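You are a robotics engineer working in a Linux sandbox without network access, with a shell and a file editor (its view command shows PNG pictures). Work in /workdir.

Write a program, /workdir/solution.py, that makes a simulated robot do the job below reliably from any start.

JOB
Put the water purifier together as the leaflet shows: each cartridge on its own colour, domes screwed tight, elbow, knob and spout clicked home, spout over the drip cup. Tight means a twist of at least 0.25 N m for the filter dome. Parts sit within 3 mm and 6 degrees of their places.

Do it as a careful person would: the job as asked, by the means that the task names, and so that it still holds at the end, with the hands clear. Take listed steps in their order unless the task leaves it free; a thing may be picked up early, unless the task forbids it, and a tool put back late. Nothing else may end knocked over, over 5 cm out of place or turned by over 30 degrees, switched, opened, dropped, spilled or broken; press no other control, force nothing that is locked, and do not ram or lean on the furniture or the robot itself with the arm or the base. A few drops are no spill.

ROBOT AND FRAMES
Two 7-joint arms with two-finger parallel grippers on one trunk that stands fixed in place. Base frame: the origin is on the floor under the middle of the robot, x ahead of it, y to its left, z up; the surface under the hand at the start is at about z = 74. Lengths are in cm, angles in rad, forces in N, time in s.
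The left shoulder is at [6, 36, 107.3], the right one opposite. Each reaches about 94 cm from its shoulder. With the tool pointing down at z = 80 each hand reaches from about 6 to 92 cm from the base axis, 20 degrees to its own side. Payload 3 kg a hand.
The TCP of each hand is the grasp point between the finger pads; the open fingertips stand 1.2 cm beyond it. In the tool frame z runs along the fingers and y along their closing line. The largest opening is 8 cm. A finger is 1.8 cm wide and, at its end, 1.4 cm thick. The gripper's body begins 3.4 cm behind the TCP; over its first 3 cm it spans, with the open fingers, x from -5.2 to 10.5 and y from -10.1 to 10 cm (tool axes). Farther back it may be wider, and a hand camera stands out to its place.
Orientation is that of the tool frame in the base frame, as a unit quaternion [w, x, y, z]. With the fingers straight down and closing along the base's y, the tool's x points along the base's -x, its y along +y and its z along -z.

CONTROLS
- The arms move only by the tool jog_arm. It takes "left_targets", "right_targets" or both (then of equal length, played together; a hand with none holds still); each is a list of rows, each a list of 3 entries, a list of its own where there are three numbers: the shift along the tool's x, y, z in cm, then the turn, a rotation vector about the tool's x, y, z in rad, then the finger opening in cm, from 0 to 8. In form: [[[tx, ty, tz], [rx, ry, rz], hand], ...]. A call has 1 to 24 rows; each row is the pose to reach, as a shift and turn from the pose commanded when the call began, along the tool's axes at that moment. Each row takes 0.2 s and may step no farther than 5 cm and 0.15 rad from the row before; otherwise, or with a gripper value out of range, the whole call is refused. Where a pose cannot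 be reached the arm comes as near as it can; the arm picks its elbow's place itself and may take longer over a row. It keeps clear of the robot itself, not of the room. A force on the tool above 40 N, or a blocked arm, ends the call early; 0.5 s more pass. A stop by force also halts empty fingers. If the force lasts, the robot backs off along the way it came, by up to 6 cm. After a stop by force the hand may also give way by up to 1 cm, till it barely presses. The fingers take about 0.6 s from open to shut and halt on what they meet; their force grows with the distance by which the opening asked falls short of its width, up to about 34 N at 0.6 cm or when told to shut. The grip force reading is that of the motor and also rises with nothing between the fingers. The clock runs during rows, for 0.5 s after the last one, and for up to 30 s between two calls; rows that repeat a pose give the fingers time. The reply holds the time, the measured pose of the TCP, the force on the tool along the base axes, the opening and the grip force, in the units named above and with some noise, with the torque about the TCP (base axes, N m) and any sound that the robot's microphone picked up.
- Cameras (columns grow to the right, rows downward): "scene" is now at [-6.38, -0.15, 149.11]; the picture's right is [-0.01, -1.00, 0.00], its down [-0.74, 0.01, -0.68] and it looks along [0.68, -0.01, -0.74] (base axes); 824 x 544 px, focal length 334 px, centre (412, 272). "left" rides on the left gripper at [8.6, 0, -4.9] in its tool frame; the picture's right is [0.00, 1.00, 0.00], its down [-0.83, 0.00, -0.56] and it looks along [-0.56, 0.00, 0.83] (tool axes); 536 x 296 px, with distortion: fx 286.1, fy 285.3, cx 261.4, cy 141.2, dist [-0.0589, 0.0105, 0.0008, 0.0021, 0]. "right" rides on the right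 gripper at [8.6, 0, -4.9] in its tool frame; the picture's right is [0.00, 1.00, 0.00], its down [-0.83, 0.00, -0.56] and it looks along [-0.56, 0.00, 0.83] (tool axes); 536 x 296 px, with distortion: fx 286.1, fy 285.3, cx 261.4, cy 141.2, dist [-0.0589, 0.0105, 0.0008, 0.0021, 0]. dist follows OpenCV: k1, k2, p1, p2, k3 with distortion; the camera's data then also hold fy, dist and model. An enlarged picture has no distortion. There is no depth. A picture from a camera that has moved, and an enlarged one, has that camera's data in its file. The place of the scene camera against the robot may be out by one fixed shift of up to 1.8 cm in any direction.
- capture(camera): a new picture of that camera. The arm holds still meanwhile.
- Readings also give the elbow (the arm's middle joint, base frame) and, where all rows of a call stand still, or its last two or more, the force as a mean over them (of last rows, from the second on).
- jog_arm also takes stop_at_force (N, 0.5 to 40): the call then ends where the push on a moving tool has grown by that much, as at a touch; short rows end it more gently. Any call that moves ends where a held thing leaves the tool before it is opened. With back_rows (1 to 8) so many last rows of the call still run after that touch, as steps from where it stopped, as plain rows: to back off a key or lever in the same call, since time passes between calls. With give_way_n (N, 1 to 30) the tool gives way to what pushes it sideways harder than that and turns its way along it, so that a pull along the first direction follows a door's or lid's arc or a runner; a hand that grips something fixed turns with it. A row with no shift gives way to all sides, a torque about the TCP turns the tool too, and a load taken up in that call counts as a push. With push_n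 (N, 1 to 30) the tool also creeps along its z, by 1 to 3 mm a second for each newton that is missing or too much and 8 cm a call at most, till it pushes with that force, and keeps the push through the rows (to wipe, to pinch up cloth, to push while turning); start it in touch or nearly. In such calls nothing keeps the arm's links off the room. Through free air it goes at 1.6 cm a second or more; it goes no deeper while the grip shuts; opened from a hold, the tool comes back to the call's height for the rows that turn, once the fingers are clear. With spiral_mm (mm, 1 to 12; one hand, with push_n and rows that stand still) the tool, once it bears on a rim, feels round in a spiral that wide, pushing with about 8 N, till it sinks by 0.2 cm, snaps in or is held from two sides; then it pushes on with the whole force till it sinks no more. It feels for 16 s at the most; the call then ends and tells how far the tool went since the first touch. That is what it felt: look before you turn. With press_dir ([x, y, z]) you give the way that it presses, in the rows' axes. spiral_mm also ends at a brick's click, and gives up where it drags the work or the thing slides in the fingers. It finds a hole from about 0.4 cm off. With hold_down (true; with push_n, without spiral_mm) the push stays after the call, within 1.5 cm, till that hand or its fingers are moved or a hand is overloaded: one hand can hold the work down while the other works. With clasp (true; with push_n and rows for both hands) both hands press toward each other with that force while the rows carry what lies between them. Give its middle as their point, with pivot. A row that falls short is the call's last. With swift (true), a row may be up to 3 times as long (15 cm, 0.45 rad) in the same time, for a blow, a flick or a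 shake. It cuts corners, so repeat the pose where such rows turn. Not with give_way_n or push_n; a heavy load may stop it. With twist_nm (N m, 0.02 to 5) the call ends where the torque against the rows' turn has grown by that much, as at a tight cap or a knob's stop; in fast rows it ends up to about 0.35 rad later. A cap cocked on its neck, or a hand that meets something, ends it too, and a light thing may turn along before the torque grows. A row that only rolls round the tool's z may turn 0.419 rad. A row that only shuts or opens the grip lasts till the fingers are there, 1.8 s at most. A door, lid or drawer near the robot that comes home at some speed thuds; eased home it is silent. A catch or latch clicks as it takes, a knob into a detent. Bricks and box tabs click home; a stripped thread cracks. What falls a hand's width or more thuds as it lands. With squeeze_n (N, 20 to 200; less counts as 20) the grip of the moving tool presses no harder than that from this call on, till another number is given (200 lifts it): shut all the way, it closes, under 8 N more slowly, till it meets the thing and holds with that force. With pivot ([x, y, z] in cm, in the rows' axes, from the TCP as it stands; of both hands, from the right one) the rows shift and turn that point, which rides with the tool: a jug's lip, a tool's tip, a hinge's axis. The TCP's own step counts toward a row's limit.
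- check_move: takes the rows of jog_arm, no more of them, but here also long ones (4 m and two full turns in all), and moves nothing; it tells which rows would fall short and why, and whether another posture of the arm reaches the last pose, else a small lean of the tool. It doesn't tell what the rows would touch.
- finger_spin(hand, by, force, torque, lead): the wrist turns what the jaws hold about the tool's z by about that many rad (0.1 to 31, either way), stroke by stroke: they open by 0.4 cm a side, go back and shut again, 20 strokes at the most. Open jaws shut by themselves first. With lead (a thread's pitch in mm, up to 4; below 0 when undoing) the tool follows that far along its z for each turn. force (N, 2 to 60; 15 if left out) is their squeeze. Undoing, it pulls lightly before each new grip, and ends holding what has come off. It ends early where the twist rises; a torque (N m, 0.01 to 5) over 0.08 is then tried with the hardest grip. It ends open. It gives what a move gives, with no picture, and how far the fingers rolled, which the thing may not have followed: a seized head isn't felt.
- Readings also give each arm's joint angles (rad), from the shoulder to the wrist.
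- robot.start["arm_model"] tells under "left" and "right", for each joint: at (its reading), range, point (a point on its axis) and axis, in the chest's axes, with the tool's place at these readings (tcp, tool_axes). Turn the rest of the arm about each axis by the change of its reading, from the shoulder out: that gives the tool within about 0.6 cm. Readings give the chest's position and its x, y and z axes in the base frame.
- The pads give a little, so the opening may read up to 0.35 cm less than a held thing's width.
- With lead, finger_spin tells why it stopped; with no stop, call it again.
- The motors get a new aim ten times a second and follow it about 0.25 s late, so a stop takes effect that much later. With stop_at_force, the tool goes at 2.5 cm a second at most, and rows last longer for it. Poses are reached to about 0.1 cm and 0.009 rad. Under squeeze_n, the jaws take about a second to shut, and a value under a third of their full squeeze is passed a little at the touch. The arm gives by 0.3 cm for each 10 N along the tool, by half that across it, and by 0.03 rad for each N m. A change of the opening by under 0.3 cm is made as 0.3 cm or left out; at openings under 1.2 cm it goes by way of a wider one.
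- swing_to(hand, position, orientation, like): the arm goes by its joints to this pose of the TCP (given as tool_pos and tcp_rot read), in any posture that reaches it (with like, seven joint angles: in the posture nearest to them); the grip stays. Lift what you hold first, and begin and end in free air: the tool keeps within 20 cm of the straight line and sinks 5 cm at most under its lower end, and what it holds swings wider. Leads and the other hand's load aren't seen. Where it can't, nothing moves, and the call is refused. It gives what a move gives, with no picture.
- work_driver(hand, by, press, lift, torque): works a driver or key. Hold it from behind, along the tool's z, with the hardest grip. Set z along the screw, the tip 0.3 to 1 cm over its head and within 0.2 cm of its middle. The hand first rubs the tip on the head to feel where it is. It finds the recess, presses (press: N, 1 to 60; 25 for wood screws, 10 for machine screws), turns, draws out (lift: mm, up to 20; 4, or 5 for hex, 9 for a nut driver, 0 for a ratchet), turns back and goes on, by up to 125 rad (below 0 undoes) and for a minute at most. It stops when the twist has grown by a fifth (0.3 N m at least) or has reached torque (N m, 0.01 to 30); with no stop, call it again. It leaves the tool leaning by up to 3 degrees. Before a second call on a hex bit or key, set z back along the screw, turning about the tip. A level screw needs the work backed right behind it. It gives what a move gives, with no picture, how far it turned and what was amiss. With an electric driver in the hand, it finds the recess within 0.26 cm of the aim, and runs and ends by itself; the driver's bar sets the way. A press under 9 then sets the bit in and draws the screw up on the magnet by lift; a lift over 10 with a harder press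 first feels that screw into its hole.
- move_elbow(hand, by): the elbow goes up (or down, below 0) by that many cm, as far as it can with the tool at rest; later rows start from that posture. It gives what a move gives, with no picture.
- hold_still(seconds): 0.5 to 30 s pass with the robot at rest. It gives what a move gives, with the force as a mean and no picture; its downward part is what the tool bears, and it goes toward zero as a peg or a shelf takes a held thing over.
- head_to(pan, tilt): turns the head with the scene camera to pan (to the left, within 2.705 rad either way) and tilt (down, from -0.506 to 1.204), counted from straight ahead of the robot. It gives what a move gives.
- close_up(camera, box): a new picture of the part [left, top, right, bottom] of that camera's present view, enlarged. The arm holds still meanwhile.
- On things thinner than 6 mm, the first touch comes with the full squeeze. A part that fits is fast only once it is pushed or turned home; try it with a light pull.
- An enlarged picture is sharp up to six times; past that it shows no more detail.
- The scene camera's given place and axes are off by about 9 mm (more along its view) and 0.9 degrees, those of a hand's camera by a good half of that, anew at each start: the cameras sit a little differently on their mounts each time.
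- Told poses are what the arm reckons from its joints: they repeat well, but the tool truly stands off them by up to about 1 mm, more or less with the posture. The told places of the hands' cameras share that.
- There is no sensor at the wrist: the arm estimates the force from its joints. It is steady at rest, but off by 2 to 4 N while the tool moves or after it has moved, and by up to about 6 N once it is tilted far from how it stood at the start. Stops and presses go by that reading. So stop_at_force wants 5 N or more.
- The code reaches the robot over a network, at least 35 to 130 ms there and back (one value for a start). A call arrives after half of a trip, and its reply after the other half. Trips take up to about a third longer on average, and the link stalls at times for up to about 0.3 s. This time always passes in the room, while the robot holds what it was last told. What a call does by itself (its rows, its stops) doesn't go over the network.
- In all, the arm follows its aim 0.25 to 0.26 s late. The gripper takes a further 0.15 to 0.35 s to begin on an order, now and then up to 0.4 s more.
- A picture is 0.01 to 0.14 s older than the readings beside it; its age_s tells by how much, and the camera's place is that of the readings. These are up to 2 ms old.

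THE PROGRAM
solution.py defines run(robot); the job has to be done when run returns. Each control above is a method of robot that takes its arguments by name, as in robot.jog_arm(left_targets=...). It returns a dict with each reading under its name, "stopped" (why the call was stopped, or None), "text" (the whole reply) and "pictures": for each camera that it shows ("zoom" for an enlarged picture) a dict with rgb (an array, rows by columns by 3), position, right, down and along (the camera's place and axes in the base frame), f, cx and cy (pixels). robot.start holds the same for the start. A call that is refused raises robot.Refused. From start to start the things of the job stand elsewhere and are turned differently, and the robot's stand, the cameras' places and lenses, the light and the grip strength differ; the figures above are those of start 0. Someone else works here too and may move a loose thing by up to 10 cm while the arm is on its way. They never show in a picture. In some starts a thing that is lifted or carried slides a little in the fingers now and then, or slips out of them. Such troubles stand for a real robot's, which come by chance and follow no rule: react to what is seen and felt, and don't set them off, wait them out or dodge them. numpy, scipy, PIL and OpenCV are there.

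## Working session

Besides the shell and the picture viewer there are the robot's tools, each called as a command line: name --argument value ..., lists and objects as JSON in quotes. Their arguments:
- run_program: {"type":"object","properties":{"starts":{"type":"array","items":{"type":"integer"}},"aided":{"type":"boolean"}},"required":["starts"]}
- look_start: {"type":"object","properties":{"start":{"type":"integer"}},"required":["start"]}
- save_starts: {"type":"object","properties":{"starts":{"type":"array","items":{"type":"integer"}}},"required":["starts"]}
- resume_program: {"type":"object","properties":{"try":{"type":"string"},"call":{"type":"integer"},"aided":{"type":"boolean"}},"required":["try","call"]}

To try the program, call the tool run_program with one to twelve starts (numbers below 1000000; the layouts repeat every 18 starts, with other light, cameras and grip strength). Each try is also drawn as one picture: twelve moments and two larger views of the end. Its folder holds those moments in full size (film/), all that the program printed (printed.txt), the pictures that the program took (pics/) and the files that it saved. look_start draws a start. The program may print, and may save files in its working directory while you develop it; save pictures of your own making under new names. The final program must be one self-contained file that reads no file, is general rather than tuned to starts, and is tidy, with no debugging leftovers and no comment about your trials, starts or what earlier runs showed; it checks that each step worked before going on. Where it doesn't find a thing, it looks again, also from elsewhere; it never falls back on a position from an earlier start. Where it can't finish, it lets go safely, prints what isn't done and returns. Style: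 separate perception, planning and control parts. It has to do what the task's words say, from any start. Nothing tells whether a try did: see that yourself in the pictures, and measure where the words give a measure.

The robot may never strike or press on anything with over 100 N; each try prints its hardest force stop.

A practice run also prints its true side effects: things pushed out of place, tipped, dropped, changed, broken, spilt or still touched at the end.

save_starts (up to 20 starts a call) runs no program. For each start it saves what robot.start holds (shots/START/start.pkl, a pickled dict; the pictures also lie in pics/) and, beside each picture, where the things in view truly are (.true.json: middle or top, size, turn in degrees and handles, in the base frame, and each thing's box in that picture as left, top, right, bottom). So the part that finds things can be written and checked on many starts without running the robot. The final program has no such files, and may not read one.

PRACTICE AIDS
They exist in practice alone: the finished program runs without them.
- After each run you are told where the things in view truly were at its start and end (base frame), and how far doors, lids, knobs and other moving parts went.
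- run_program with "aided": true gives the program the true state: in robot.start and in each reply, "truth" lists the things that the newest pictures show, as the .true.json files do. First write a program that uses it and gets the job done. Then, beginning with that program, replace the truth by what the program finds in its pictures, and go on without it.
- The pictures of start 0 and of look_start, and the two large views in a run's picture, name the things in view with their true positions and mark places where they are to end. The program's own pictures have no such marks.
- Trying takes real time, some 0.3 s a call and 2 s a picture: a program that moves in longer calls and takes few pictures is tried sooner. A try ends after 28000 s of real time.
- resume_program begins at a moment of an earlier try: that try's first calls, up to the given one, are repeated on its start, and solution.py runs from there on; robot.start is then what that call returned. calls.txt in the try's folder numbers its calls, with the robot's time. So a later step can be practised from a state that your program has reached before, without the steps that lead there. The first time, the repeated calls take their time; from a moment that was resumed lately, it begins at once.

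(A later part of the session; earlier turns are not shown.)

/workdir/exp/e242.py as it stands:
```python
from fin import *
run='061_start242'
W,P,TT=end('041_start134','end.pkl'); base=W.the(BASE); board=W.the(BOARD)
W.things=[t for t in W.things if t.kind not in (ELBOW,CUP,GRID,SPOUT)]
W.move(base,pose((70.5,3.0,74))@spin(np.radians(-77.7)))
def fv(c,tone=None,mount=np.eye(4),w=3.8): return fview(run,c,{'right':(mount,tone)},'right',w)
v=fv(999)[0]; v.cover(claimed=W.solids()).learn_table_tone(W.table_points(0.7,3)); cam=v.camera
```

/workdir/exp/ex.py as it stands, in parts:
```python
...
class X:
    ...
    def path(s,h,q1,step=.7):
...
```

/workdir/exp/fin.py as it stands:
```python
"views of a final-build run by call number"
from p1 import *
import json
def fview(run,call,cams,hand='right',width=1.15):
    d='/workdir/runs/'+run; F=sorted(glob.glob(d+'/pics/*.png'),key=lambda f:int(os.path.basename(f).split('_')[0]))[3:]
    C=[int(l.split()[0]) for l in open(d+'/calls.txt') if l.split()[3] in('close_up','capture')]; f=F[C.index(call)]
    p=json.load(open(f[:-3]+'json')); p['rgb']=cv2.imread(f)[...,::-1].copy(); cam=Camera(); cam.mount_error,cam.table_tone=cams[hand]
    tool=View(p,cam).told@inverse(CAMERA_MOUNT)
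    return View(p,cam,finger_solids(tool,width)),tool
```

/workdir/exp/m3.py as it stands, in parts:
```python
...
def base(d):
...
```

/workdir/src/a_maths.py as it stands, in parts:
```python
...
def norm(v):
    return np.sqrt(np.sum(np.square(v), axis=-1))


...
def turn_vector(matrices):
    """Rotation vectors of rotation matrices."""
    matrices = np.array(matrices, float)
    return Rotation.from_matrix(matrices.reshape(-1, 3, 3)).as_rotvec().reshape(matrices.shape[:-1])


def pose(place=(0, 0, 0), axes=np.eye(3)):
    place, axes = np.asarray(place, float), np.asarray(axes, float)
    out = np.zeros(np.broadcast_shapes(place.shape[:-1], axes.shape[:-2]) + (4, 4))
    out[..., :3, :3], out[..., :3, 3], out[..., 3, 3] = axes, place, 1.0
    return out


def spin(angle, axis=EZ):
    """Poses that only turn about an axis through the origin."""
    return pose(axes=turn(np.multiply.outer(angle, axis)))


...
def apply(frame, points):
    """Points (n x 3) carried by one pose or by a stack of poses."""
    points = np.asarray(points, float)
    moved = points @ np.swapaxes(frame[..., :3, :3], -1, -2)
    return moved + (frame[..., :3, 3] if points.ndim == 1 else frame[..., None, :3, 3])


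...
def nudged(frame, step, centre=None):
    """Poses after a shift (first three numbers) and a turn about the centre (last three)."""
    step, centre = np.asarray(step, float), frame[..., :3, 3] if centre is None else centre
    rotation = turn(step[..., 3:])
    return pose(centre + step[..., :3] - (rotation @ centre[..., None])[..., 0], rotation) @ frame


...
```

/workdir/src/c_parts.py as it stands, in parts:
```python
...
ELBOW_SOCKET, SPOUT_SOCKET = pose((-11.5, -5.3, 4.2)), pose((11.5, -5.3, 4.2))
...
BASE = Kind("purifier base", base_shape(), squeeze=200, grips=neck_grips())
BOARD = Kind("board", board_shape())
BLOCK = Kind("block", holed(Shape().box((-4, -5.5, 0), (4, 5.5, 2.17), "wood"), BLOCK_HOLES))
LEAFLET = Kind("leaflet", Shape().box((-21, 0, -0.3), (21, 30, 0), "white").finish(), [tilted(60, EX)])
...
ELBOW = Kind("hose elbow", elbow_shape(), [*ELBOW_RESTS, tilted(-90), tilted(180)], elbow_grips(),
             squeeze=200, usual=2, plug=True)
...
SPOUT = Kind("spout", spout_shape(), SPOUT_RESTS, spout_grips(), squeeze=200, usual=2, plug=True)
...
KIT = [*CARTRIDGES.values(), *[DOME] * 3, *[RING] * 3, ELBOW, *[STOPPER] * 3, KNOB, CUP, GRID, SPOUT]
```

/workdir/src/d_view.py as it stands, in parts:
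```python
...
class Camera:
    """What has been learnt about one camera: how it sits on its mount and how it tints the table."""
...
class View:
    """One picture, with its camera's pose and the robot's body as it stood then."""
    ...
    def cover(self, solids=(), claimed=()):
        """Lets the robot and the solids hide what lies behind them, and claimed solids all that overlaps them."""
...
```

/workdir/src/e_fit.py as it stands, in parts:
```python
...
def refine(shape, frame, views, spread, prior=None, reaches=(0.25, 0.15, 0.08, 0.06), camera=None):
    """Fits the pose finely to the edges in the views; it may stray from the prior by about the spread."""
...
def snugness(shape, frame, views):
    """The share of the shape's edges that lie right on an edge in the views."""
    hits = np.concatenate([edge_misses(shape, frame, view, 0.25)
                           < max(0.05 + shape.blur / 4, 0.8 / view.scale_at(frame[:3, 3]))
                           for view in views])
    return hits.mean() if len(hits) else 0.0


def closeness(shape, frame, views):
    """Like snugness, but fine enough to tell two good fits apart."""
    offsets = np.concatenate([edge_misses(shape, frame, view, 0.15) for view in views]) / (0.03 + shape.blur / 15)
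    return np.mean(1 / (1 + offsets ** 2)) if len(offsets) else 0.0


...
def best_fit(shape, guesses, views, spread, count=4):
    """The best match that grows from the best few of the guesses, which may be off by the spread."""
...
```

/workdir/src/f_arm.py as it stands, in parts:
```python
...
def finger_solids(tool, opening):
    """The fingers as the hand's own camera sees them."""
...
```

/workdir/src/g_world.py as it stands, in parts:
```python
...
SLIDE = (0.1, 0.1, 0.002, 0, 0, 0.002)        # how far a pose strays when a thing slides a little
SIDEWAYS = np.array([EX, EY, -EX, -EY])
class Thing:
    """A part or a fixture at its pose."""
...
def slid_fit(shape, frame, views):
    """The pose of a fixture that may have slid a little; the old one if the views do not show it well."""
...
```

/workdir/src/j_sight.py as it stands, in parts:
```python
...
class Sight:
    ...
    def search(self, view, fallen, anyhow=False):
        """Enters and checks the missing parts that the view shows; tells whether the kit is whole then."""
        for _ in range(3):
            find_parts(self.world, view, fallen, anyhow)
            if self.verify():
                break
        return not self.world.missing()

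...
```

```bash
cd /workdir; grep -H "seat #[0-9]* \(board\|block\)" runs/*/log.txt | wc -l; cat > exp/e242d.py <<'EOF'
from fin import *
import re,pickle
def new_fit(shape, frame, views, reaches=(0.35,)):
    fits = [refine(shape, frame, views, SLIDE)]
    if snugness(shape, fits[0], views) < 0.7:
        fits += [refine(shape, frame @ pose(reach*way), views, SLIDE) for reach in reaches for way in SIDEWAYS]
    best = max(fits, key=lambda fit: snugness(shape, fit, views) + 0.08 * (fit is fits[0]))
    return best if snugness(shape, best, views) > 0.6 else frame
n=0
for log in sorted(glob.glob('/workdir/runs/0[345]*/log.txt')):
    d=os.path.dirname(log)
    for l in open(log):
        m=re.search(r'seat #(\d+) (board|block)',l)
        if not m: continue
        f=d+'/v/%03d.pkl'%int(m[1])
        if not os.path.exists(f): continue
        p=pickle.load(open(f,'rb')); p['rgb']=cv2.imdecode(p['jpg'],1); cam=Camera(); cam.mount_error,cam.table_tone=p['mount'],p['tone']
        h=p['cam']; v=View(p,cam,finger_solids(p['tool'][h],p['width'][h]))
        kinds={k.name:k for k in KIT+[BASE,BOARD,BLOCK,LEAFLET]}
        T=[Thing(kinds[k],t) for k,t in p['world']['things']]; fx=[t for t in T if t.kind.name==m[2]][0]
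        v.cover([s for t in T if t is not fx and t.kind not in (ELBOW,SPOUT) for s in t.solids],[])
        sh=fx.kind.shape
        a=slid_fit(sh,fx.pose,[v]); b=new_fit(sh,fx.pose,[v],(0.35,0.7,1.05))
        out=[]
        for off in (0.85,-0.85):
            g=a@pose((off,0,0)); out.append('%.2f/%.2f'%tuple(norm(apply(x,sh.centre)-apply(a,sh.centre)) for x in (slid_fit(sh,g,[v]),new_fit(sh,g,[v],(0.35,0.7,1.05)))))
        print(os.path.basename(d),m[1],m[2],'sn %.2f %.2f'%(snugness(sh,a,[v]),snugness(sh,b,[v])),'diff %.2f'%norm(apply(a,sh.centre)-apply(b,sh.centre)),out)
EOF
cd exp; time python3 e242d.py
```

```text
115
034_start55 313 block sn 0.72 0.72 diff 0.00 ['0.85/0.04', '0.85/0.02']
034_start70 345 block sn 0.75 0.75 diff 0.00 ['0.06/0.06', '0.85/0.02']
034_start70 347 block sn 0.76 0.76 diff 0.00 ['0.09/0.02', '0.85/0.02']
035_start72 278 board sn 0.80 0.80 diff 0.00 ['0.85/0.14', '0.85/0.09']
035_start72 327 board sn 0.60 0.60 diff 0.00 ['0.85/0.85', '0.85/0.85']
035_start72 329 board sn 0.63 0.50 diff 0.22 ['0.85/0.85', '0.85/0.85']
035_start76 313 block sn 0.67 0.67 diff 0.00 ['0.85/0.00', '0.85/0.00']
035_start76 315 block sn 0.64 0.64 diff 0.00 ['0.85/0.00', '0.85/0.00']
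035_start76 372 block sn 0.78 0.78 diff 0.01 ['0.85/0.04', '0.85/0.02']
035_start83 272 board sn 0.74 0.74 diff 0.00 ['0.48/0.11', '0.85/0.20']
035_start83 327 board sn 0.85 0.85 diff 0.00 ['0.85/0.07', '0.90/0.08']
035_start87 264 block sn 0.75 0.75 diff 0.00 ['0.85/0.03', '0.85/0.04']
035_start87 266 block sn 0.71 0.71 diff 0.00 ['0.85/0.04', '0.85/0.06']
035_start87 284 board sn 0.86 0.86 diff 0.00 ['0.85/0.04', '0.85/0.02']
036_start91 317 block sn 0.65 0.51 diff 0.29 ['0.85/0.09', '0.85/0.09']
036_start92 275 board sn 0.65 0.65 diff 0.00 ['0.85/0.85', '0.85/0.11']
036_start92 324 block sn 0.39 0.39 diff 0.00 ['0.85/0.85', '0.85/0.85']
036_start92 326 block sn 0.40 0.40 diff 0.00 ['0.85/0.36', '0.47/0.33']
036_start93 276 block sn 0.26 0.26 diff 0.00 ['0.85/0.85', '0.85/0.85']
036_start93 278 block sn 0.24 0.24 diff 0.00 ['0.85/0.91', '0.85/0.85']
036_start93 351 block sn 0.82 0.82 diff 0.00 ['0.85/0.06', '0.85/0.04']
036_start93 353 block sn 0.81 0.81 diff 0.00 ['0.85/0.03', '0.85/0.04']
036_start98 293 board sn 0.87 0.87 diff 0.00 ['0.86/0.02', '0.86/0.02']
036_start98 350 block sn 0.77 0.77 diff 0.00 ['0.85/0.02', '0.85/0.05']
037_start84 296 board sn 0.84 0.84 diff 0.00 ['0.82/0.82', '0.84/0.84']
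037_start84 298 board sn 0.83 0.83 diff 0.00 ['0.83/0.83', '0.84/0.84']
037_start84 347 board sn 0.18 0.18 diff 0.00 ['0.85/0.85', '0.85/0.85']
037_start85 302 block sn 0.62 0.62 diff 0.00 ['0.85/0.02', '0.85/0.02']
037_start85 304 block sn 0.64 0.64 diff 0.00 ['0.85/0.01', '0.85/0.01']
037_start85 375 block sn 0.21 0.21 diff 0.00 ['0.85/0.85', '0.85/0.85']
037_start86 282 board sn 0.62 0.69 diff 0.14 ['0.85/0.10', '0.85/0.09']
037_start86 353 block sn 0.69 0.79 diff 0.29 ['0.85/0.17', '0.85/0.16']
037_start86 355 block sn 0.76 0.76 diff 0.00 ['0.85/0.08', '0.85/0.09']
037_start88 278 block sn 0.80 0.80 diff 0.00 ['0.06/0.03', '0.85/0.03']
037_start88 327 block sn 0.73 0.73 diff 0.00 ['0.85/0.04', '0.85/0.02']
037_start89 381 block sn 0.60 0.60 diff 0.00 ['0.85/0.03', '0.85/0.02']
037_start89 438 board sn 0.72 0.72 diff 0.00 ['0.84/0.84', '0.86/0.86']
037_start99 315 board sn 0.88 0.88 diff 0.00 ['0.75/0.75', '0.85/0.85']
037_start99 364 block sn 0.75 0.75 diff 0.00 ['0.85/0.05', '0.85/0.04']
040_start109 310 block sn 0.66 0.66 diff 0.00 ['0.85/0.05', '0.85/0.07']
040_start109 479 block sn 0.33 0.33 diff 0.00 ['0.85/0.85', '0.85/0.85']
040_start113 280 block sn 0.83 0.83 diff 0.00 ['0.06/0.01', '0.85/0.02']
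040_start113 340 block sn 0.64 0.64 diff 0.00 ['0.85/0.03', '0.85/0.02']
040_start114 253 block sn 0.72 0.72 diff 0.00 ['0.85/0.00', '0.85/0.00']
040_start114 255 block sn 0.74 0.74 diff 0.00 ['0.85/0.00', '0.85/0.00']
040_start114 312 block sn 0.77 0.68 diff 0.23 ['0.85/0.08', '0.85/0.10']
040_start114 314 block sn 0.88 0.88 diff 0.00 ['0.85/0.17', '0.85/0.11']
040_start115 262 block sn 0.67 0.67 diff 0.00 ['0.85/0.07', '0.85/0.03']
040_start115 264 block sn 0.62 0.62 diff 0.00 ['0.85/0.05', '0.85/0.09']
040_start115 321 block sn 0.69 0.69 diff 0.00 ['0.85/0.15', '0.85/0.13']
040_start115 323 block sn 0.76 0.76 diff 0.00 ['0.85/0.05', '0.85/0.07']
040_start127 313 block sn 0.64 0.74 diff 0.33 ['0.85/0.06', '0.85/0.85']
040_start127 362 block sn 0.44 0.44 diff 0.00 ['0.85/0.15', '0.85/0.18']
040_start133 297 block sn 0.71 0.71 diff 0.00 ['0.85/0.03', '0.85/0.02']
040_start133 354 block sn 0.66 0.66 diff 0.00 ['0.85/0.14', '0.85/0.12']
041_start109 313 block sn 0.69 0.69 diff 0.00 ['0.85/0.00', '0.85/0.00']
041_start109 315 block sn 0.61 0.61 diff 0.00 ['0.85/0.01', '0.85/0.01']
041_start109 372 block sn 0.66 0.66 diff 0.00 ['0.85/0.05', '0.85/0.02']
041_start109 374 block sn 0.62 0.62 diff 0.00 ['0.85/0.85', '0.85/0.85']
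041_start109 392 block sn 0.55 0.55 diff 0.00 ['0.85/0.85', '0.85/0.85']
041_start109 394 block sn 0.73 0.73 diff 0.00 ['0.85/0.02', '0.85/0.03']
041_start134 311 board sn 0.84 0.84 diff 0.00 ['0.50/0.06', '0.84/0.84']
041_start134 368 block sn 0.87 0.87 diff 0.00 ['0.85/0.03', '0.85/0.02']
041_start135 292 board sn 0.80 0.80 diff 0.00 ['0.86/0.86', '0.89/0.89']
041_start135 341 block sn 0.80 0.80 diff 0.00 ['0.06/0.02', '0.04/0.04']
041_start136 285 block sn 0.81 0.81 diff 0.00 ['1.12/0.01', '0.85/0.02']
041_start136 287 block sn 0.81 0.81 diff 0.00 ['0.85/0.03', '0.85/0.06']
041_start136 336 block sn 0.78 0.78 diff 0.00 ['1.20/0.04', '0.85/0.03']
041_start136 338 block sn 0.78 0.78 diff 0.00 ['0.85/0.04', '0.85/0.05']
041_start137 257 board sn 0.62 0.62 diff 0.00 ['0.85/0.85', '0.85/0.85']
041_start137 306 board sn 0.65 0.65 diff 0.00 ['0.85/0.09', '0.85/0.04']
041_start138 290 block sn 0.65 0.65 diff 0.00 ['0.85/0.00', '0.85/0.00']
041_start138 292 block sn 0.63 0.63 diff 0.00 ['0.85/0.00', '0.85/0.00']
041_start138 341 block sn 0.32 0.32 diff 0.00 ['0.85/0.85', '0.85/0.85']
041_start138 343 block sn 0.29 0.29 diff 0.00 ['0.85/0.85', '0.85/0.85']
042_start139 286 block sn 0.47 0.47 diff 0.00 ['0.85/0.06', '0.85/0.06']
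042_start139 288 block sn 0.62 0.62 diff 0.00 ['0.85/0.85', '0.85/0.85']
042_start139 341 block sn 0.76 0.76 diff 0.00 ['0.85/0.06', '0.85/0.04']
042_start139 343 block sn 0.74 0.74 diff 0.00 ['0.85/0.02', '0.85/0.03']
042_start142 282 block sn 0.82 0.82 diff 0.00 ['1.19/0.02', '0.85/0.02']
042_start142 284 block sn 0.76 0.76 diff 0.00 ['0.85/0.03', '0.85/0.04']
042_start142 333 block sn 0.77 0.77 diff 0.00 ['0.85/0.01', '0.85/0.01']
042_start142 335 block sn 0.80 0.80 diff 0.00 ['0.85/0.03', '0.85/0.06']
042_start143 346 board sn 0.90 0.90 diff 0.00 ['0.83/0.02', '0.88/0.03']
042_start143 411 block sn 0.71 0.71 diff 0.00 ['0.85/0.02', '0.85/0.02']
042_start144 286 board sn 0.67 0.67 diff 0.00 ['0.50/0.14', '0.85/0.85']
042_start144 335 block sn 0.33 0.33 diff 0.00 ['0.85/0.85', '0.85/0.50']
042_start144 337 block sn 0.19 0.19 diff 0.00 ['0.85/0.85', '0.91/0.54']
042_start144 347 board sn 0.70 0.70 diff 0.00 ['0.85/0.12', '0.85/0.10']
042_start144 349 board sn 0.63 0.63 diff 0.00 ['0.85/0.11', '0.85/0.09']
050_start158 305 board sn 0.70 0.70 diff 0.00 ['0.85/0.13', '0.85/0.12']
050_start158 370 block sn 0.73 0.73 diff 0.00 ['0.85/0.02', '0.85/0.03']
050_start158 372 block sn 0.70 0.70 diff 0.00 ['0.85/0.04', '0.85/0.11']
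050_start159 284 block sn 0.77 0.77 diff 0.00 ['0.85/0.03', '0.13/0.02']
050_start159 302 board sn 0.81 0.81 diff 0.00 ['0.83/0.05', '0.87/0.87']
050_start160 304 board sn 0.88 0.88 diff 0.00 ['1.20/0.03', '0.87/0.05']
050_start160 353 block sn 0.81 0.81 diff 0.00 ['0.85/0.03', '0.85/0.04']
050_start160 355 block sn 0.76 0.76 diff 0.00 ['0.85/0.06', '1.18/0.04']
050_start161 294 board sn 0.64 0.64 diff 0.00 ['0.85/0.07', '0.85/0.11']
050_start161 351 board sn 0.62 0.62 diff 0.00 ['0.85/0.85', '0.84/0.84']
050_start161 353 board sn 0.66 0.66 diff 0.00 ['0.84/0.84', '0.84/0.84']
050_start162 295 board sn 0.60 0.64 diff 0.36 ['0.85/0.52', '0.85/0.85']
050_start162 344 board sn 0.65 0.65 diff 0.00 ['0.85/0.15', '0.85/0.20']
real	0m32.511s
user	0m32.276s
sys	0m0.111s
```

```bash
cd /workdir; cat exp/cs.py; python3 exp/cs.py 061_start242 1044 1125 pics/cs.png; sed -n '/def elbow_shape/,/^def /p' src/c_parts.py; sed -n 130,282p src/c_parts.py
```

```text
"contact sheet of a final-build run: cs.py run first last out"
import glob,os,sys,cv2,numpy as np
d='/workdir/runs/'+sys.argv[1]; a,b=int(sys.argv[2]),int(sys.argv[3])
F=sorted(glob.glob(d+'/pics/*.png'),key=lambda f:int(os.path.basename(f).split('_')[0]))[3:]
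L=[l.split() for l in open(d+'/calls.txt')]
C=[int(l[0]) for l in L if l[3] in('close_up','capture')]
ims=[]
for c,f in zip(C,F):
    if a<=c<=b:
        im=cv2.imread(f)
        if im.shape[1]>600 and L[c-1][3]!='capture': continue
        im=cv2.resize(im,(400,222)); cv2.putText(im,str(c),(5,20),0,.7,(0,0,255),2); ims.append(im)
ims=ims[-24:]
while len(ims)%4: ims.append(ims[0]*0)
cv2.imwrite('/workdir/pics/'+sys.argv[4],np.vstack([np.hstack(ims[i:i+4]) for i in range(0,len(ims),4)]))
def elbow_shape():
    outlet = frame_along(EX, (0, 0, 2.2))
    shape = Shape().lathe([(0, -1.2), (0.45, -1.2), (0.59, -0.9), (0.59, 0), (1.05, 0), (1.05, 3.03), (0.8, 3.3),
                           (0, 3.3)], "blue", soft=(2,))
    shape.lathe([(0.8, 0.7), (0.8, 2.4), (0.67, 2.4)], "blue", outlet, soft=(0, 2))
    shape.lathe([(0.67, 2.4), (0.67, 2.8), (0, 2.8)], "white", outlet, soft=(0,))
    return shape.finish(cylinder(0.55, -1.2, 0), cylinder(1.05, 0, 3.3), cylinder(0.78, 0, 2.8, outlet))


def cup_shape():


def grip(height, lean, width, room, final=False, cost=0.0, out=0.0, side=0.0, bearing=0, back=0.0):
    """A grip across the part's axis, from which the hand leans by so many degrees; below 0, with its camera under."""
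    frame = spin(np.radians(bearing)) @ pose((out * np.sign(lean), side, height)) @ spin(np.radians(lean), EY) @ DOWN
    return Grip(frame, width, min(width + room, 8.0), back, cost, final)


def top_grips(heights, width, room, most=25):
    """Grips from above; heights gives the TCP's height for each lean."""
    return [grip(height, sign * lean, width, room, lean <= most, back=1.5 * (lean > 15))
            for lean, height in heights.items() for sign in ((1, -1) if lean else (1,))]


def side_grips(height, leans, width, room, **rest):
    return [grip(height, sign * lean, width, room, **rest) for lean in leans for sign in (1, -1)]


def shallow_grips(widths):
    """Grips with the very fingertips on a lying cylinder, for a hand that has to tip away from a wall."""
    return [each for height, width in widths.items()
            for each in side_grips(height, (50, 70, 90, 110, 130), width, 1.1, out=0.75, back=3.0, cost=2.5)]


def lying_grips(rest, point, across, width, height):
    """Grips from above, only for moving a part that lies so: across a point of it, with the TCP that high over it."""
    side = unit((rest[:3, :3] @ across) * (1, 1, 0))
    place = inverse(rest) @ pose(apply(rest, np.array(point, float)), np.column_stack([np.cross(side, EZ), side, EZ]))
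    grips = [grip(height + 0.008 * abs(lean), lean, width, 1.3, cost=1.5, bearing=bearing)
             for bearing in (0, 180) for lean in (0, -22, 25, 45)]
    return [each._replace(frame=place @ each.frame) for each in grips]


def rim_grips(tilts, height, width):
    """Grips for turning a low round part that lies so tilted: across it at that height, with the pads' corners."""
    grips = []
    for tilt, bearing, lean in itertools.product(tilts, (0, 180), (-26, 0, 30, 55)):
        frame = pose(height * EZ) @ tilted(-tilt) @ tilted(bearing, EZ) @ tilted(lean) @ DOWN
        frame = frame @ pose((0.45 * np.sign(lean), 0, -0.7))
        grips += [Grip(frame, width, width + 1.4, 0.0, 1.5, False)] * (tilt < 180 or not bearing)
    return grips


def tilted(degrees, axis=EY):
    return spin(np.radians(degrees), axis)


class Kind:
    """A kind of part: its shape, the ways it lies on a flat top, and its grips."""

    def __init__(self, name, shape, rests=(np.eye(4),), grips=(), squeeze=20, usual=1, flops=(), plug=False,
                 reversible=False, slack=0.0):
        self.name, self.shape, self.grips, self.squeeze = name, shape, list(grips), squeeze
        self.slack = slack                                                # how far the fingers may graze its support
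        self.plug = plug                                                  # it can stand in a hole
        self.rests = [self.grounded(rest) for rest in rests]
        self.usual_rests = self.rests[:usual]                             # the others come about only by a fall
        self.leanings = [self.grounded(tilted(tilt) @ frame) for tilt in range(15, 180, 30)        # any side down
                         for frame in spin(np.arange(0, 6.1 / shape.fold, 0.53 / np.sin(np.radians(tilt))))]
        self.flops = [(self.grounded(tilted(tilt)), self.rests[index])    # let go so tilted, it tips into that rest
                      for tilt, index in dict(flops).items()]
        self.symmetries = spin(np.arange(24 if shape.fold > 1 else 1) * np.pi / 12)
        if reversible:
            self.symmetries = np.vstack([self.symmetries, pose(2 * shape.centre) @ tilted(180) @ self.symmetries])

    def grounded(self, rest):
        """The pose moved so that the part's middle is over the origin and its lowest point at height 0."""
        return pose((*-apply(rest, self.shape.centre)[:2], -apply(rest, self.shape.hull)[:, 2].min())) @ rest

    def headings(self, rest, step):
        """The turns about the vertical that make a rest pose look different."""
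        fold = self.shape.fold if abs(rest[2, 2]) > 0.999 else 1
        return spin(np.arange(0, 2 * np.pi / fold - 1e-6, step))


def cartridge_kind(colour, side_colour):
    grips = top_grips({0: 7.3, 20: 7.3}, 3.7, 2.0) + side_grips(6.6, (45, 60, 90), 3.7, 2.0, cost=0.3)
    grips += side_grips(7.8, (35, 50, 65), 3.7, 1.0, cost=2.5) + shallow_grips({7.4: 3.7, 4.25: 3.7})
    return Kind(f"{colour} cartridge", cartridge_shape(colour, side_colour), [tilted(0), tilted(90)], grips,
                reversible=True)


def elbow_grips():
    grips = []
    for (bearing, side), shy in itertools.product(((90, -0.875), (-90, 0.875)), (0, 0.3)):
        place = dict(width=3.85, room=1.4, bearing=bearing, side=side)
        grips += [grip(2.6, 0, final=True, **place)] * (not shy)
        grips += [grip(2.3, lean, out=0.7 + shy, final=lean in (-38, -45), cost=0.5 + 3 * shy, **place)
                  for lean in (65, 45, -38, -45, -55)]
        grips += [grip(2.2, lean, out=0.6 + shy, cost=3 * shy, **place) for lean in (90, -90, 115, -70)]
    grips += [grip(2.3, lean, 2.1, 1.4, lean < -35, 3.0, out=0.7, bearing=180) for lean in (-32, -38, -45)]
    for lying in ELBOW_RESTS:
        grips += lying_grips(lying, (2.15, 0, 2.2), EZ, 1.6, 0.35) + lying_grips(lying, (0, 0, 0.35), EX, 2.1, 0.35)
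        grips += lying_grips(lying, (0, 0, 1.05), EZ, 4.5, 0.35)
    return grips


def spout_grips():
    grips = []
    for bearing in (0, 180):
        grips.append(Grip(pose((0.3, 0, 9.3)) @ tilted(bearing, EZ) @ DOWN, 0.9, 3.0, 0.0, 0.0, True))
        grips += [grip(4.6, lean, 0.9, 2.2, out=0.3, bearing=bearing + 90, back=4.0)
                  for lean in (-45, -55, -65, 70, 100, -100, 125)]
    for lying in SPOUT_RESTS:
        grips += lying_grips(lying, (3.4, 0, 10.5), EZ, 0.9, 0.9) + lying_grips(lying, (0, 0, 7.2), EX, 0.9, 0.5)
        grips += lying_grips(lying, (0, 0, 1.45), EX, 2.3, 0.1)
    return grips


def neck_grips():
    """Grips on the base's middle neck; drawn by an outer one, the base would only turn."""
    grips = [grip(0.1, lean, 4.5, 2.0, bearing=bearing) for bearing in range(0, 360, 30) for lean in (0, -20, 20)]
    return [each._replace(frame=NECKS[1] @ each.frame) for each in grips]


ELBOW_RESTS = [tilted(90 * side, EX) @ tilted(-5 * side, EZ) for side in (1, -1)]
SPOUT_RESTS = [tilted(99, EX), tilted(-99, EX)]
RING_PERCHES = [pose((aside - RING_RADIUS, 0, 0)) @ tilted(tilt) @ pose(RING_RADIUS * EX)
                for aside in (0.4, 0.9, 1.5) for tilt in (0, 10, 20)]
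BASE = Kind("purifier base", base_shape(), squeeze=200, grips=neck_grips())
BOARD = Kind("board", board_shape())
BLOCK = Kind("block", holed(Shape().box((-4, -5.5, 0), (4, 5.5, 2.17), "wood"), BLOCK_HOLES))
LEAFLET = Kind("leaflet", Shape().box((-21, 0, -0.3), (21, 30, 0), "white").finish(), [tilted(60, EX)])
RING = Kind("sealing ring", ring_shape(), squeeze=200, slack=0.6,
            grips=[grip(1.5 if lean else 1.27, lean, 0.45, 0.85, not lean, 3.0 * bool(lean), -0.2, side)
                   for side in (RING_RADIUS, -RING_RADIUS) for lean in (0, -22, 22)])
CARTRIDGES = {colour: cartridge_kind(colour, side)
              for colour, side in (("white", "felt"), ("black", "black"), ("orange", "orange"))}
STOPPER = Kind("stopper", stopper_shape(), [tilted(0), tilted(43), tilted(127), tilted(180)],
               top_grips({0: 1.75, 20: 1.98, 40: 2.0}, 1.3, 1.5, most=40)
               + side_grips(0.2, (82, 97, 112, 135), 3.0, 1.6, out=0.35, cost=0.5) + rim_grips((127, 180), 0.2, 3.0),
               squeeze=200, usual=3, flops={62: 1, 72: 1, 140: 2})
DOME = Kind("filter dome", dome_shape(), [tilted(0), tilted(90.3), tilted(180)],
            top_grips({0: 11.1, 20: 11.1}, 5.4, 2.0, most=0) + side_grips(10.9, (35, 45, 60), 5.4, 2.0)
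            + side_grips(6.0, (65, 90, 115, 130), 5.0, 2.2, cost=0.5) + side_grips(1.2, (135,), 5.6, 2.0, cost=0.5)
            + side_grips(10.9, (75, 90, 115), 5.4, 1.6, cost=1.5) + side_grips(1.0, (65, 90, 115), 5.6, 1.6, cost=1.5)
            + side_grips(3.5, (90,), 5.0, 1.6, cost=1.0) + side_grips(8.3, (90,), 5.0, 1.6, cost=1.0)
            + shallow_grips({0.9: 5.6, 3.0: 5.0, 8.7: 5.0, 11.2: 5.4}),
            squeeze=200, usual=2)
KNOB = Kind("knob", knob_shape(), [tilted(0), tilted(90), tilted(180)],
            top_grips({0: 1.45, 12: 1.6, 25: 1.7, 45: 1.7}, 2.9, 1.6) + rim_grips((90, 180), 0.75, 2.9)
            + lying_grips(tilted(90), (0, 0, 0.98), EZ, 1.95, 0.5), squeeze=200, flops={20: 0, 35: 0, 110: 1})
ELBOW = Kind("hose elbow", elbow_shape(), [*ELBOW_RESTS, tilted(-90), tilted(180)], elbow_grips(),
             squeeze=200, usual=2, plug=True)
CUP = Kind("drip cup", cup_shape(), [tilted(0), tilted(90), tilted(180)],
           top_grips({0: 1.95, 12: 2.1, 25: 2.2, 45: 1.7}, 5.4, 1.6) + rim_grips((90, 180), 0.65, 5.4),
           flops={25: 0, 45: 0, 95: 1})
GRID = Kind("drip grid", grid_shape(), [tilted(0), tilted(151)],
            top_grips({0: 2.45, 12: 2.62, 25: 2.7, 45: 2.55}, 1.2, 1.8) + rim_grips((151,), 0.75, 5.4),
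            squeeze=200, flops={62: 0, 74: 0})
SPOUT = Kind("spout", spout_shape(), SPOUT_RESTS, spout_grips(), squeeze=200, usual=2, plug=True)
BARE_METAL = (GRID, SPOUT)                # they have no colour of their own to be told by
KIT = [*CARTRIDGES.values(), *[DOME] * 3, *[RING] * 3, ELBOW, *[STOPPER] * 3, KNOB, CUP, GRID, SPOUT]
```

```bash
cd /workdir; cat src/l_job.py; cat src/h_tactics.py
```

```text
# ======================================================================================
# The job: the leaflet's steps, one after the other
# ======================================================================================

PATIENCE = 7               # setbacks that one step may suffer
MOST_MOVES = 24            # moves that one step may take


class Job:
    def __init__(self, robot):
        self.rig, self.world = Rig(robot), World()
        DEVLOG['world'], DEVLOG['job'] = self.world, self  # DEV
        self.planner = Planner(self.world, self.rig)
        self.sight = Sight(self.rig, self.world, self.planner)
        self.skills = Skills(self.rig, self.world, self.planner, self.sight)
        self.tactics = None

    def measured_move(self, step, goal):
        """The next move, planned after a close look at the part that it concerns."""
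        measured = [self.world.the(BASE)]
        while True:
            move = self.tactics.next_move(step, goal)
            things = [move.thing] if move else self.tactics.loose(step.kind)
            thing = next((thing for thing in things if thing not in measured), None)
            if thing is None and move is None:
                raise Setback(f"no {step.kind.name} can be " + ("taken to its place" if things else "seen"))
            if thing is None:
                return move
            self.sight.refresh(thing, move and move.visit)
            measured.append(thing)

    def advance(self, step):
        """Makes one move toward the step's end."""
        goal = self.tactics.goal_of(step)
        for part in self.tactics.hanging(step, goal) if step.fasten == "settle" else ():
            self.sight.refresh(part, None)
            if self.tactics.lodged(part, goal.rest):
                part.pose = goal.rest
                if self.sits(part, step):
                    return
        move = self.measured_move(step, goal)
        log_plan(step, *move[:4], goal, move.skill)  # DEV
        if move.berth is goal:
            self.fit(step, move.thing, move.visit, goal)
        else:
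            getattr(self.skills, move.skill)(move.visit, move.thing, move.berth)

    def sits(self, part, step):
        """Counts the step as done by the part if a close look bears that out."""
        part.home, part.score = step, 0.0
        self.sight.check_seat(part)
        return part.home is step

    def fit(self, step, part, visit, goal):
        """Brings the part to its seat unless it is in it already, takes it home, and checks that it sits there."""
        skills, hand = self.skills, visit.hand
        lodged = step.fasten != "settle" and self.tactics.lodged(part, goal.release)
        if lodged:
            skills.grasp(visit, part)
            tool = raised(visit.tool, goal.release[2, 3] - visit.part[2, 3])
        else:
            skills.pick(visit, part)
            tool, _ = skills.deliver(hand, [goal])
            if step.seat:
                tool = skills.centre(hand, tool, self.tactics.goal_of(step))
        try:
            home = getattr(skills, step.fasten)(hand, tool)
            home = home or (lodged and skills.settle(hand, raised(tool, -step.sink)))
        except Setback:
            home = lodged = False
        say('home', home, 'left %.2f' % self.rig.height_over(hand, tool))  # DEV
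        if lodged and not home and skills.unseat(hand):
            self.world.doubt_all_under(part)
            raise Setback(f"the {part.kind.name} does not go home, and is taken out again")
        skills.let_go(hand, tool, goal)
        if not (home and self.sits(part, step)):
            raise Setback(f"the {part.kind.name} is not home")

    def look_round(self):
        """Surveys the table; if that fails, again with the head turned aside."""
        pan, tilt = self.rig.readings["head pan, tilt"]
        for aside in (0.0, -0.25, 0.25):
            try:
                if aside:
                    self.rig.call("head_to", pan=pan + aside, tilt=tilt)
                self.sight.survey()
                self.tactics = Tactics(self.world, self.planner)
                snapshot(self, 'world.pkl')  # DEV
                return
            except Setback as setback:
                print(f"Setback: {setback}.")

    def assemble(self):
        """Works through the steps, and ends with a look at the whole. After a setback it takes stock first."""
        moves, setbacks, reviewed, shaken = Counter(), Counter(), False, False
        while self.tactics.open_steps() or not reviewed:
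            step = next(iter(self.tactics.open_steps()), None)
            if setbacks[id(step)] > PATIENCE or moves[id(step)] > MOST_MOVES:
                return
            try:
                if shaken or step is None:
                    self.skills.recover()
                    self.sight.review(step)
                    reviewed, shaken = True, False
                else:
                    reviewed = False
                    moves[id(step)] += 1
                    self.advance(step)
            except Exception as setback:
                print(f"Setback: {setback}.")
                log_setback(setback)  # DEV
                setbacks[id(step)] += 1
                shaken = True

    def leave(self):
        """Lets go of everything, takes the hands clear, and tells what is not done."""
        for action in (self.skills.recover, lambda: self.rig.park(self.planner)):
            try:
                action()
            except Setback as setback:
                print(f"Setback: {setback}.")
        if self.tactics is None:
            print("Nothing is done: the purifier's base could not be measured.")
        elif self.tactics.open_steps():
            print("Not fitted:", ", ".join(step.kind.name for step in self.tactics.open_steps()) + ".")
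        else:
            print("The purifier is put together.")


def run(robot):
    job = Job(robot)
    try:
        job.look_round()
        if job.tactics:
            job.assemble()
    finally:
        job.leave()
        log_end(job)  # DEV
# ======================================================================================
# Planning: the leaflet's steps, and which part to move next
# ======================================================================================

# A step: the part's pose on the base when it is let go, how far it sinks after that, how deep it
# reaches into its seat, the skill that takes it home, and the step whose part is its seat, if the base is not.
Step = namedtuple("Step", "kind place sink depth fasten seat", defaults=[None])


def leaflet_steps(paint):
    cup = Step(CUP, CUP_RIM, 0, 0.5, "settle")
    return [*(Step(RING, neck, neck[2, 3] - DECK, 0.6, "settle") for neck in NECKS),
            *(Step(CARTRIDGES[paint[index]], neck, 0, 1.6, "push") for index, neck in enumerate(NECKS)),
            *(Step(STOPPER, raised(neck, CARTRIDGE_HEIGHT), 0, 1.0, "push") for neck in NECKS),
            *(Step(DOME, neck, DOME_SINK, CARTRIDGE_HEIGHT + 1.7, "screw") for neck in NECKS),
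            Step(KNOB, KNOB_STEM, 0, 1.1, "click"),
            Step(ELBOW, ELBOW_SOCKET @ spin(np.pi), 0, 1.2, "click"),
            cup, Step(GRID, raised(CUP_RIM, CUP_HEIGHT - GRID_STEP), 0, GRID_STEP, "settle", cup),
            Step(SPOUT, SPOUT_SOCKET @ spin(np.pi), 0, 1.2, "click")]


def best_of(moves):
    return min(filter(None, moves), key=lambda move: move.cost, default=None)


def dearer(move, extra):
    return move and move._replace(cost=move.cost + extra)


class Tactics:
    """Keeps to the order of the steps, and makes room where the parts lie too close for the hand."""

    def __init__(self, world, planner):
        self.world, self.planner, self.steps = world, planner, leaflet_steps(world.paint)
        self.safe = {}             # where parts lie that can wait there for their turn
        self.stuck = {}            # during which step there was no way to put a part aside

    def part_of(self, step):
        return next((part for part in self.world.parts if part.home is step), None)

    def open_steps(self):
        return [step for step in self.steps if not self.part_of(step)]

    def loose(self, *kinds):
        return [part for part in self.world.all_of(*kinds or KIT) if not part.home]

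    def astray(self, part):
        """Whether a loose part lies on the base."""
        return distances(self.world.the(BASE).solids[0], np.array([*part.centre[:2], TABLE_Z + 1])) < 0

    def lodged(self, part, place):
        """Whether a loose part stands at a place in its seat, or only a little above it."""
        offset = misplacement(part.kind.shape, part.pose, place)
        return norm(offset[:2]) < 0.4 and offset[2] < 0.6 and norm(offset[3:]) < 0.09

    def hanging(self, step, goal):
        """The loose parts of the step's kind that lie over its seat."""
        return [part for part in self.loose(step.kind) if norm(part.centre[:2] - goal.rest[:2, 3]) < 2]

    def fixed(self):
        return [thing for thing in self.world.things if thing.home or thing.kind not in KIT]

    def goal_of(self, step):
        base = self.world.the(BASE)
        release = base.pose @ step.place
        return Berth(release, raised(release, -step.sink), self.part_of(step.seat) if step.seat else base, step.depth)

    def outlook(self, part, reserved=()):
        """A planner for the time when the part's turn comes at the latest; it keeps off the reserved places."""
        steps = self.open_steps()
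        turn = max(index for index, step in enumerate(steps) if step.kind is part.kind)
        fitted = [Thing(step.kind, self.goal_of(step).rest) for step in steps[:turn]]
        margins = [solid._replace(radius=solid.radius + 0.5) for thing in fitted for solid in thing.solids]
        return self.planner.among(self.fixed() + fitted + [part], [*margins, *reserved])

    def clearing(self, part, options, pinned=(), reserved=(), stuck=()):
        """The best of a planner's options for the part, or else a move that takes a loose part out of their way."""
        kept, blockers = self.fixed() + [part, *pinned, *stuck], []
        if move := best_of(options(self.planner, part)):
            return move
        wanted = best_of(options(self.planner.among(kept), part))
        if not wanted or len(pinned) > 1:
            return None
        others = [other for other in self.loose() if other not in kept and norm(other.centre - part.centre) < 35]
        others.sort(key=lambda other: (bool(self.planner.picks(other)), -norm(other.centre - part.centre)))
        for other in others:
            move = best_of(options(self.planner.among(kept + [other]), part))
            (kept if move else blockers).append(other)
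            wanted = move or wanted
        move = best_of(self.aside(other, (*pinned, part), [*reserved, *self.planner.footprint(wanted)])
                       for other in blockers)
        if blockers and not move:
            return self.clearing(part, options, pinned, reserved, (*stuck, *blockers))
        return dearer(move, 8 * len(blockers))

    def room_for(self, part, pinned=(), reserved=()):
        """A move that helps a hand to get at the part: another part goes aside, or this one is drawn out."""
        if self.planner.picks(part):
            return None
        move = self.clearing(part, Planner.lifts, pinned, reserved)
        if move and move.cost < 30:
            return move
        return best_of([move, dearer(self.clearing(part, Planner.draws, pinned, reserved), 20)])

    def aside(self, part, pinned=(), reserved=()):
        """A move toward putting the part where it can wait for its turn."""
        later = self.outlook(part, reserved)
        for step in reversed(self.open_steps()):
            if step.kind is part.kind and (move := self.planner.transfer(part, self.goal_of(step), later)):
                return move
        return self.room_for(part, pinned, reserved)

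    def wedged(self, part):
        """Whether no hand could take the part even if it were the only loose one."""
        return not self.planner.among(self.fixed() + [part]).picks(part)

    def endangered(self, part):
        """Whether the growing purifier will keep the hand from the part."""
        if norm(self.safe.get(part, np.inf) - part.centre) < 0.5:
            return False
        if self.astray(part):
            return True
        later = self.outlook(part)
        if later.picks(part) or (self.wedged(part) and later.draws(part)):
            self.safe[part] = part.centre
            return False
        return True

    def next_move(self, step, goal):
        """The next move toward the step's goal; None if there is none."""
        if step.kind is RING:
            wipes = [move for ring in self.hanging(step, goal)
                     for move in self.planner.wipes(ring, goal.release[:3, 3])]
            if move := best_of(wipes) or self.clearing(self.world.the(BASE), Planner.hauls):
                return move
        for part in self.loose():
            if part.kind is not step.kind and self.stuck.get(part) is not step and self.endangered(part):
                if move := self.aside(part) or (self.wedged(part) and self.clearing(part, Planner.nudges)):
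                    return move
                self.stuck[part] = step
        for astray in (True, False):
            parts = [part for part in self.loose(step.kind) if self.astray(part) == astray]
            transfers = [self.planner.transfer(part, goal) for part in parts]
            if move := best_of(transfers) or best_of(map(self.room_for, parts)):
                return move
        return best_of(self.clearing(part, Planner.nudges)
                       for part in self.loose(step.kind) if not self.planner.picks(part))
```

View /workdir/pics/cs.png

```text
The path /workdir/pics/cs.png does not exist. Please provide a valid path.
```

```bash
cd /workdir; python3 exp/cs.py 061_start242 1044 1125 cs.png; ls -la pics/cs.png; wc -l runs/061_start242/calls.txt
```

```text
-rw-r--r-- 1 agent agent 3100309 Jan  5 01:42 pics/cs.png
1285 runs/061_start242/calls.txt
```

View /workdir/pics/cs.png

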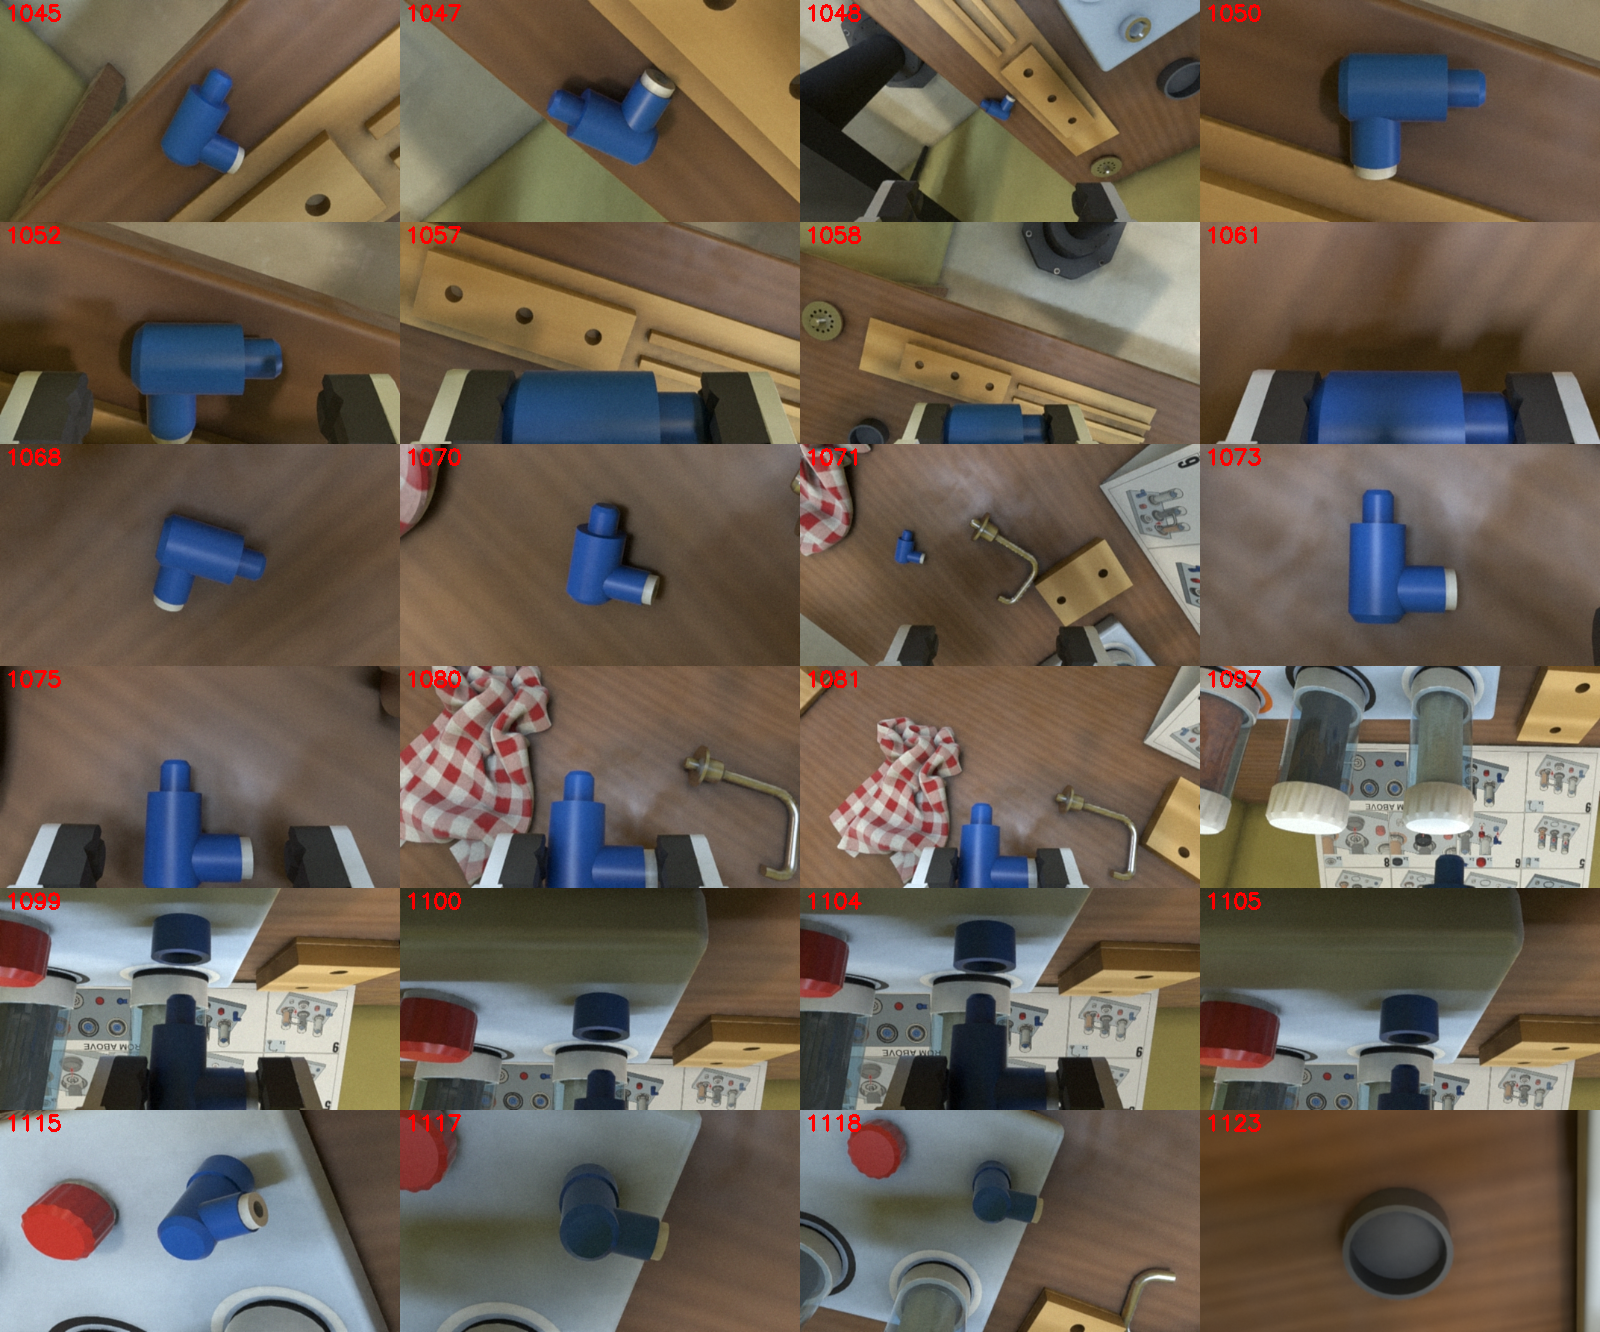

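```bash
cd /workdir; cat > exp/e242e.py <<'EOF'
from e242 import *
for c in (1115,1117,1118):
    v=fv(c,cam.table_tone,w=5.2)[0]; v.cover([],[])
    b=best_fit(BASE.shape,nudged(base.pose,np.array([(x,y,0,0,0,t) for x in np.arange(-1.6,1.7,.4) for y in np.arange(-1.6,1.7,.4) for t in (-.02,0,.02)]),base.centre),[v],(.3,.3,.3,.008,.008,.015),3)
    place=b.pose@ELBOW_SOCKET@spin(np.pi)
    res=[]
    for a in np.radians(np.arange(-10,10.1,1)):
        f=refine(ELBOW.shape,place@spin(a),[v],(0.02,0.02,0.05,0.002,0.002,0.0001)); res.append(closeness(ELBOW.shape,f,[v]))
    print(c,'base %.2f sn %.2f'%(b.score,snugness(BASE.shape,b.pose,[v])),'yaw %.1f'%np.degrees(turn_vector(b.pose[:3,:3])[2]),'best',np.arange(-10,10.1,1)[np.argmax(res)],np.round(res,2))
for c in (1080,1099,1104):
    v,tool=fv(c,cam.table_tone,w=3.8); print(c,tool.round(3))
EOF
cd exp; python3 e242e.py; sed -n 1096,1118p ../runs/061_start242/calls.txt
```

```text
1115 base 0.23 sn 0.73 yaw -78.9 best 9.0 [0.29 0.27 0.28 0.29 0.28 0.3  0.27 0.26 0.29 0.28 0.26 0.24 0.24 0.29 0.32 0.28 0.29 0.35 0.35 0.38 0.36]
1117 base 0.24 sn 0.71 yaw -78.8 best 5.0 [0.32 0.32 0.36 0.34 0.35 0.33 0.35 0.33 0.33 0.32 0.34 0.34 0.33 0.36 0.42 0.45 0.43 0.39 0.32 0.3  0.3 ]
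1118 base 0.29 sn 0.52 yaw -78.0 best 2.0 [0.45 0.43 0.44 0.44 0.43 0.44 0.43 0.43 0.45 0.41 0.43 0.5  0.51 0.51 0.5  0.47 0.42 0.41 0.41 0.43 0.42]
1080 [[ 0.47   0.691  0.548 55.322]
 [ 0.374 -0.719  0.586 42.31 ]
 [ 0.8   -0.071 -0.596 95.241]
 [ 0.     0.     0.     1.   ]]
1099 [[-0.772 -0.216  0.599 61.678]
 [-0.175  0.976  0.127 13.764]
 [-0.612 -0.007 -0.791 83.165]
 [ 0.     0.     0.     1.   ]]
1104 [[-0.777 -0.217  0.59  62.049]
 [-0.173  0.976  0.131 13.629]
 [-0.605 -0.    -0.796 82.728]
 [ 0.     0.     0.     1.   ]]
1096 1777.3 s swing_to
1097 1777.5 s close_up
1098 1780.4 s jog_arm
1099 1780.5 s close_up
1100 1780.8 s close_up
1101 1781.8 s jog_arm
1102 1784.2 s jog_arm
1103 1785.2 s jog_arm
1104 1785.3 s close_up
1105 1785.6 s close_up
1106 1786.8 s jog_arm
1107 1787.7 s jog_arm
1108 1790.9 s jog_arm
1109 1794.7 s jog_arm
1110 1796.0 s jog_arm
1111 1798.2 s jog_arm
1112 1799.5 s jog_arm
1113 1801.3 s jog_arm
1114 1803.3 s jog_arm
1115 1803.4 s close_up
1116 1805.2 s jog_arm
1117 1805.3 s close_up
1118 1805.5 s close_up
```

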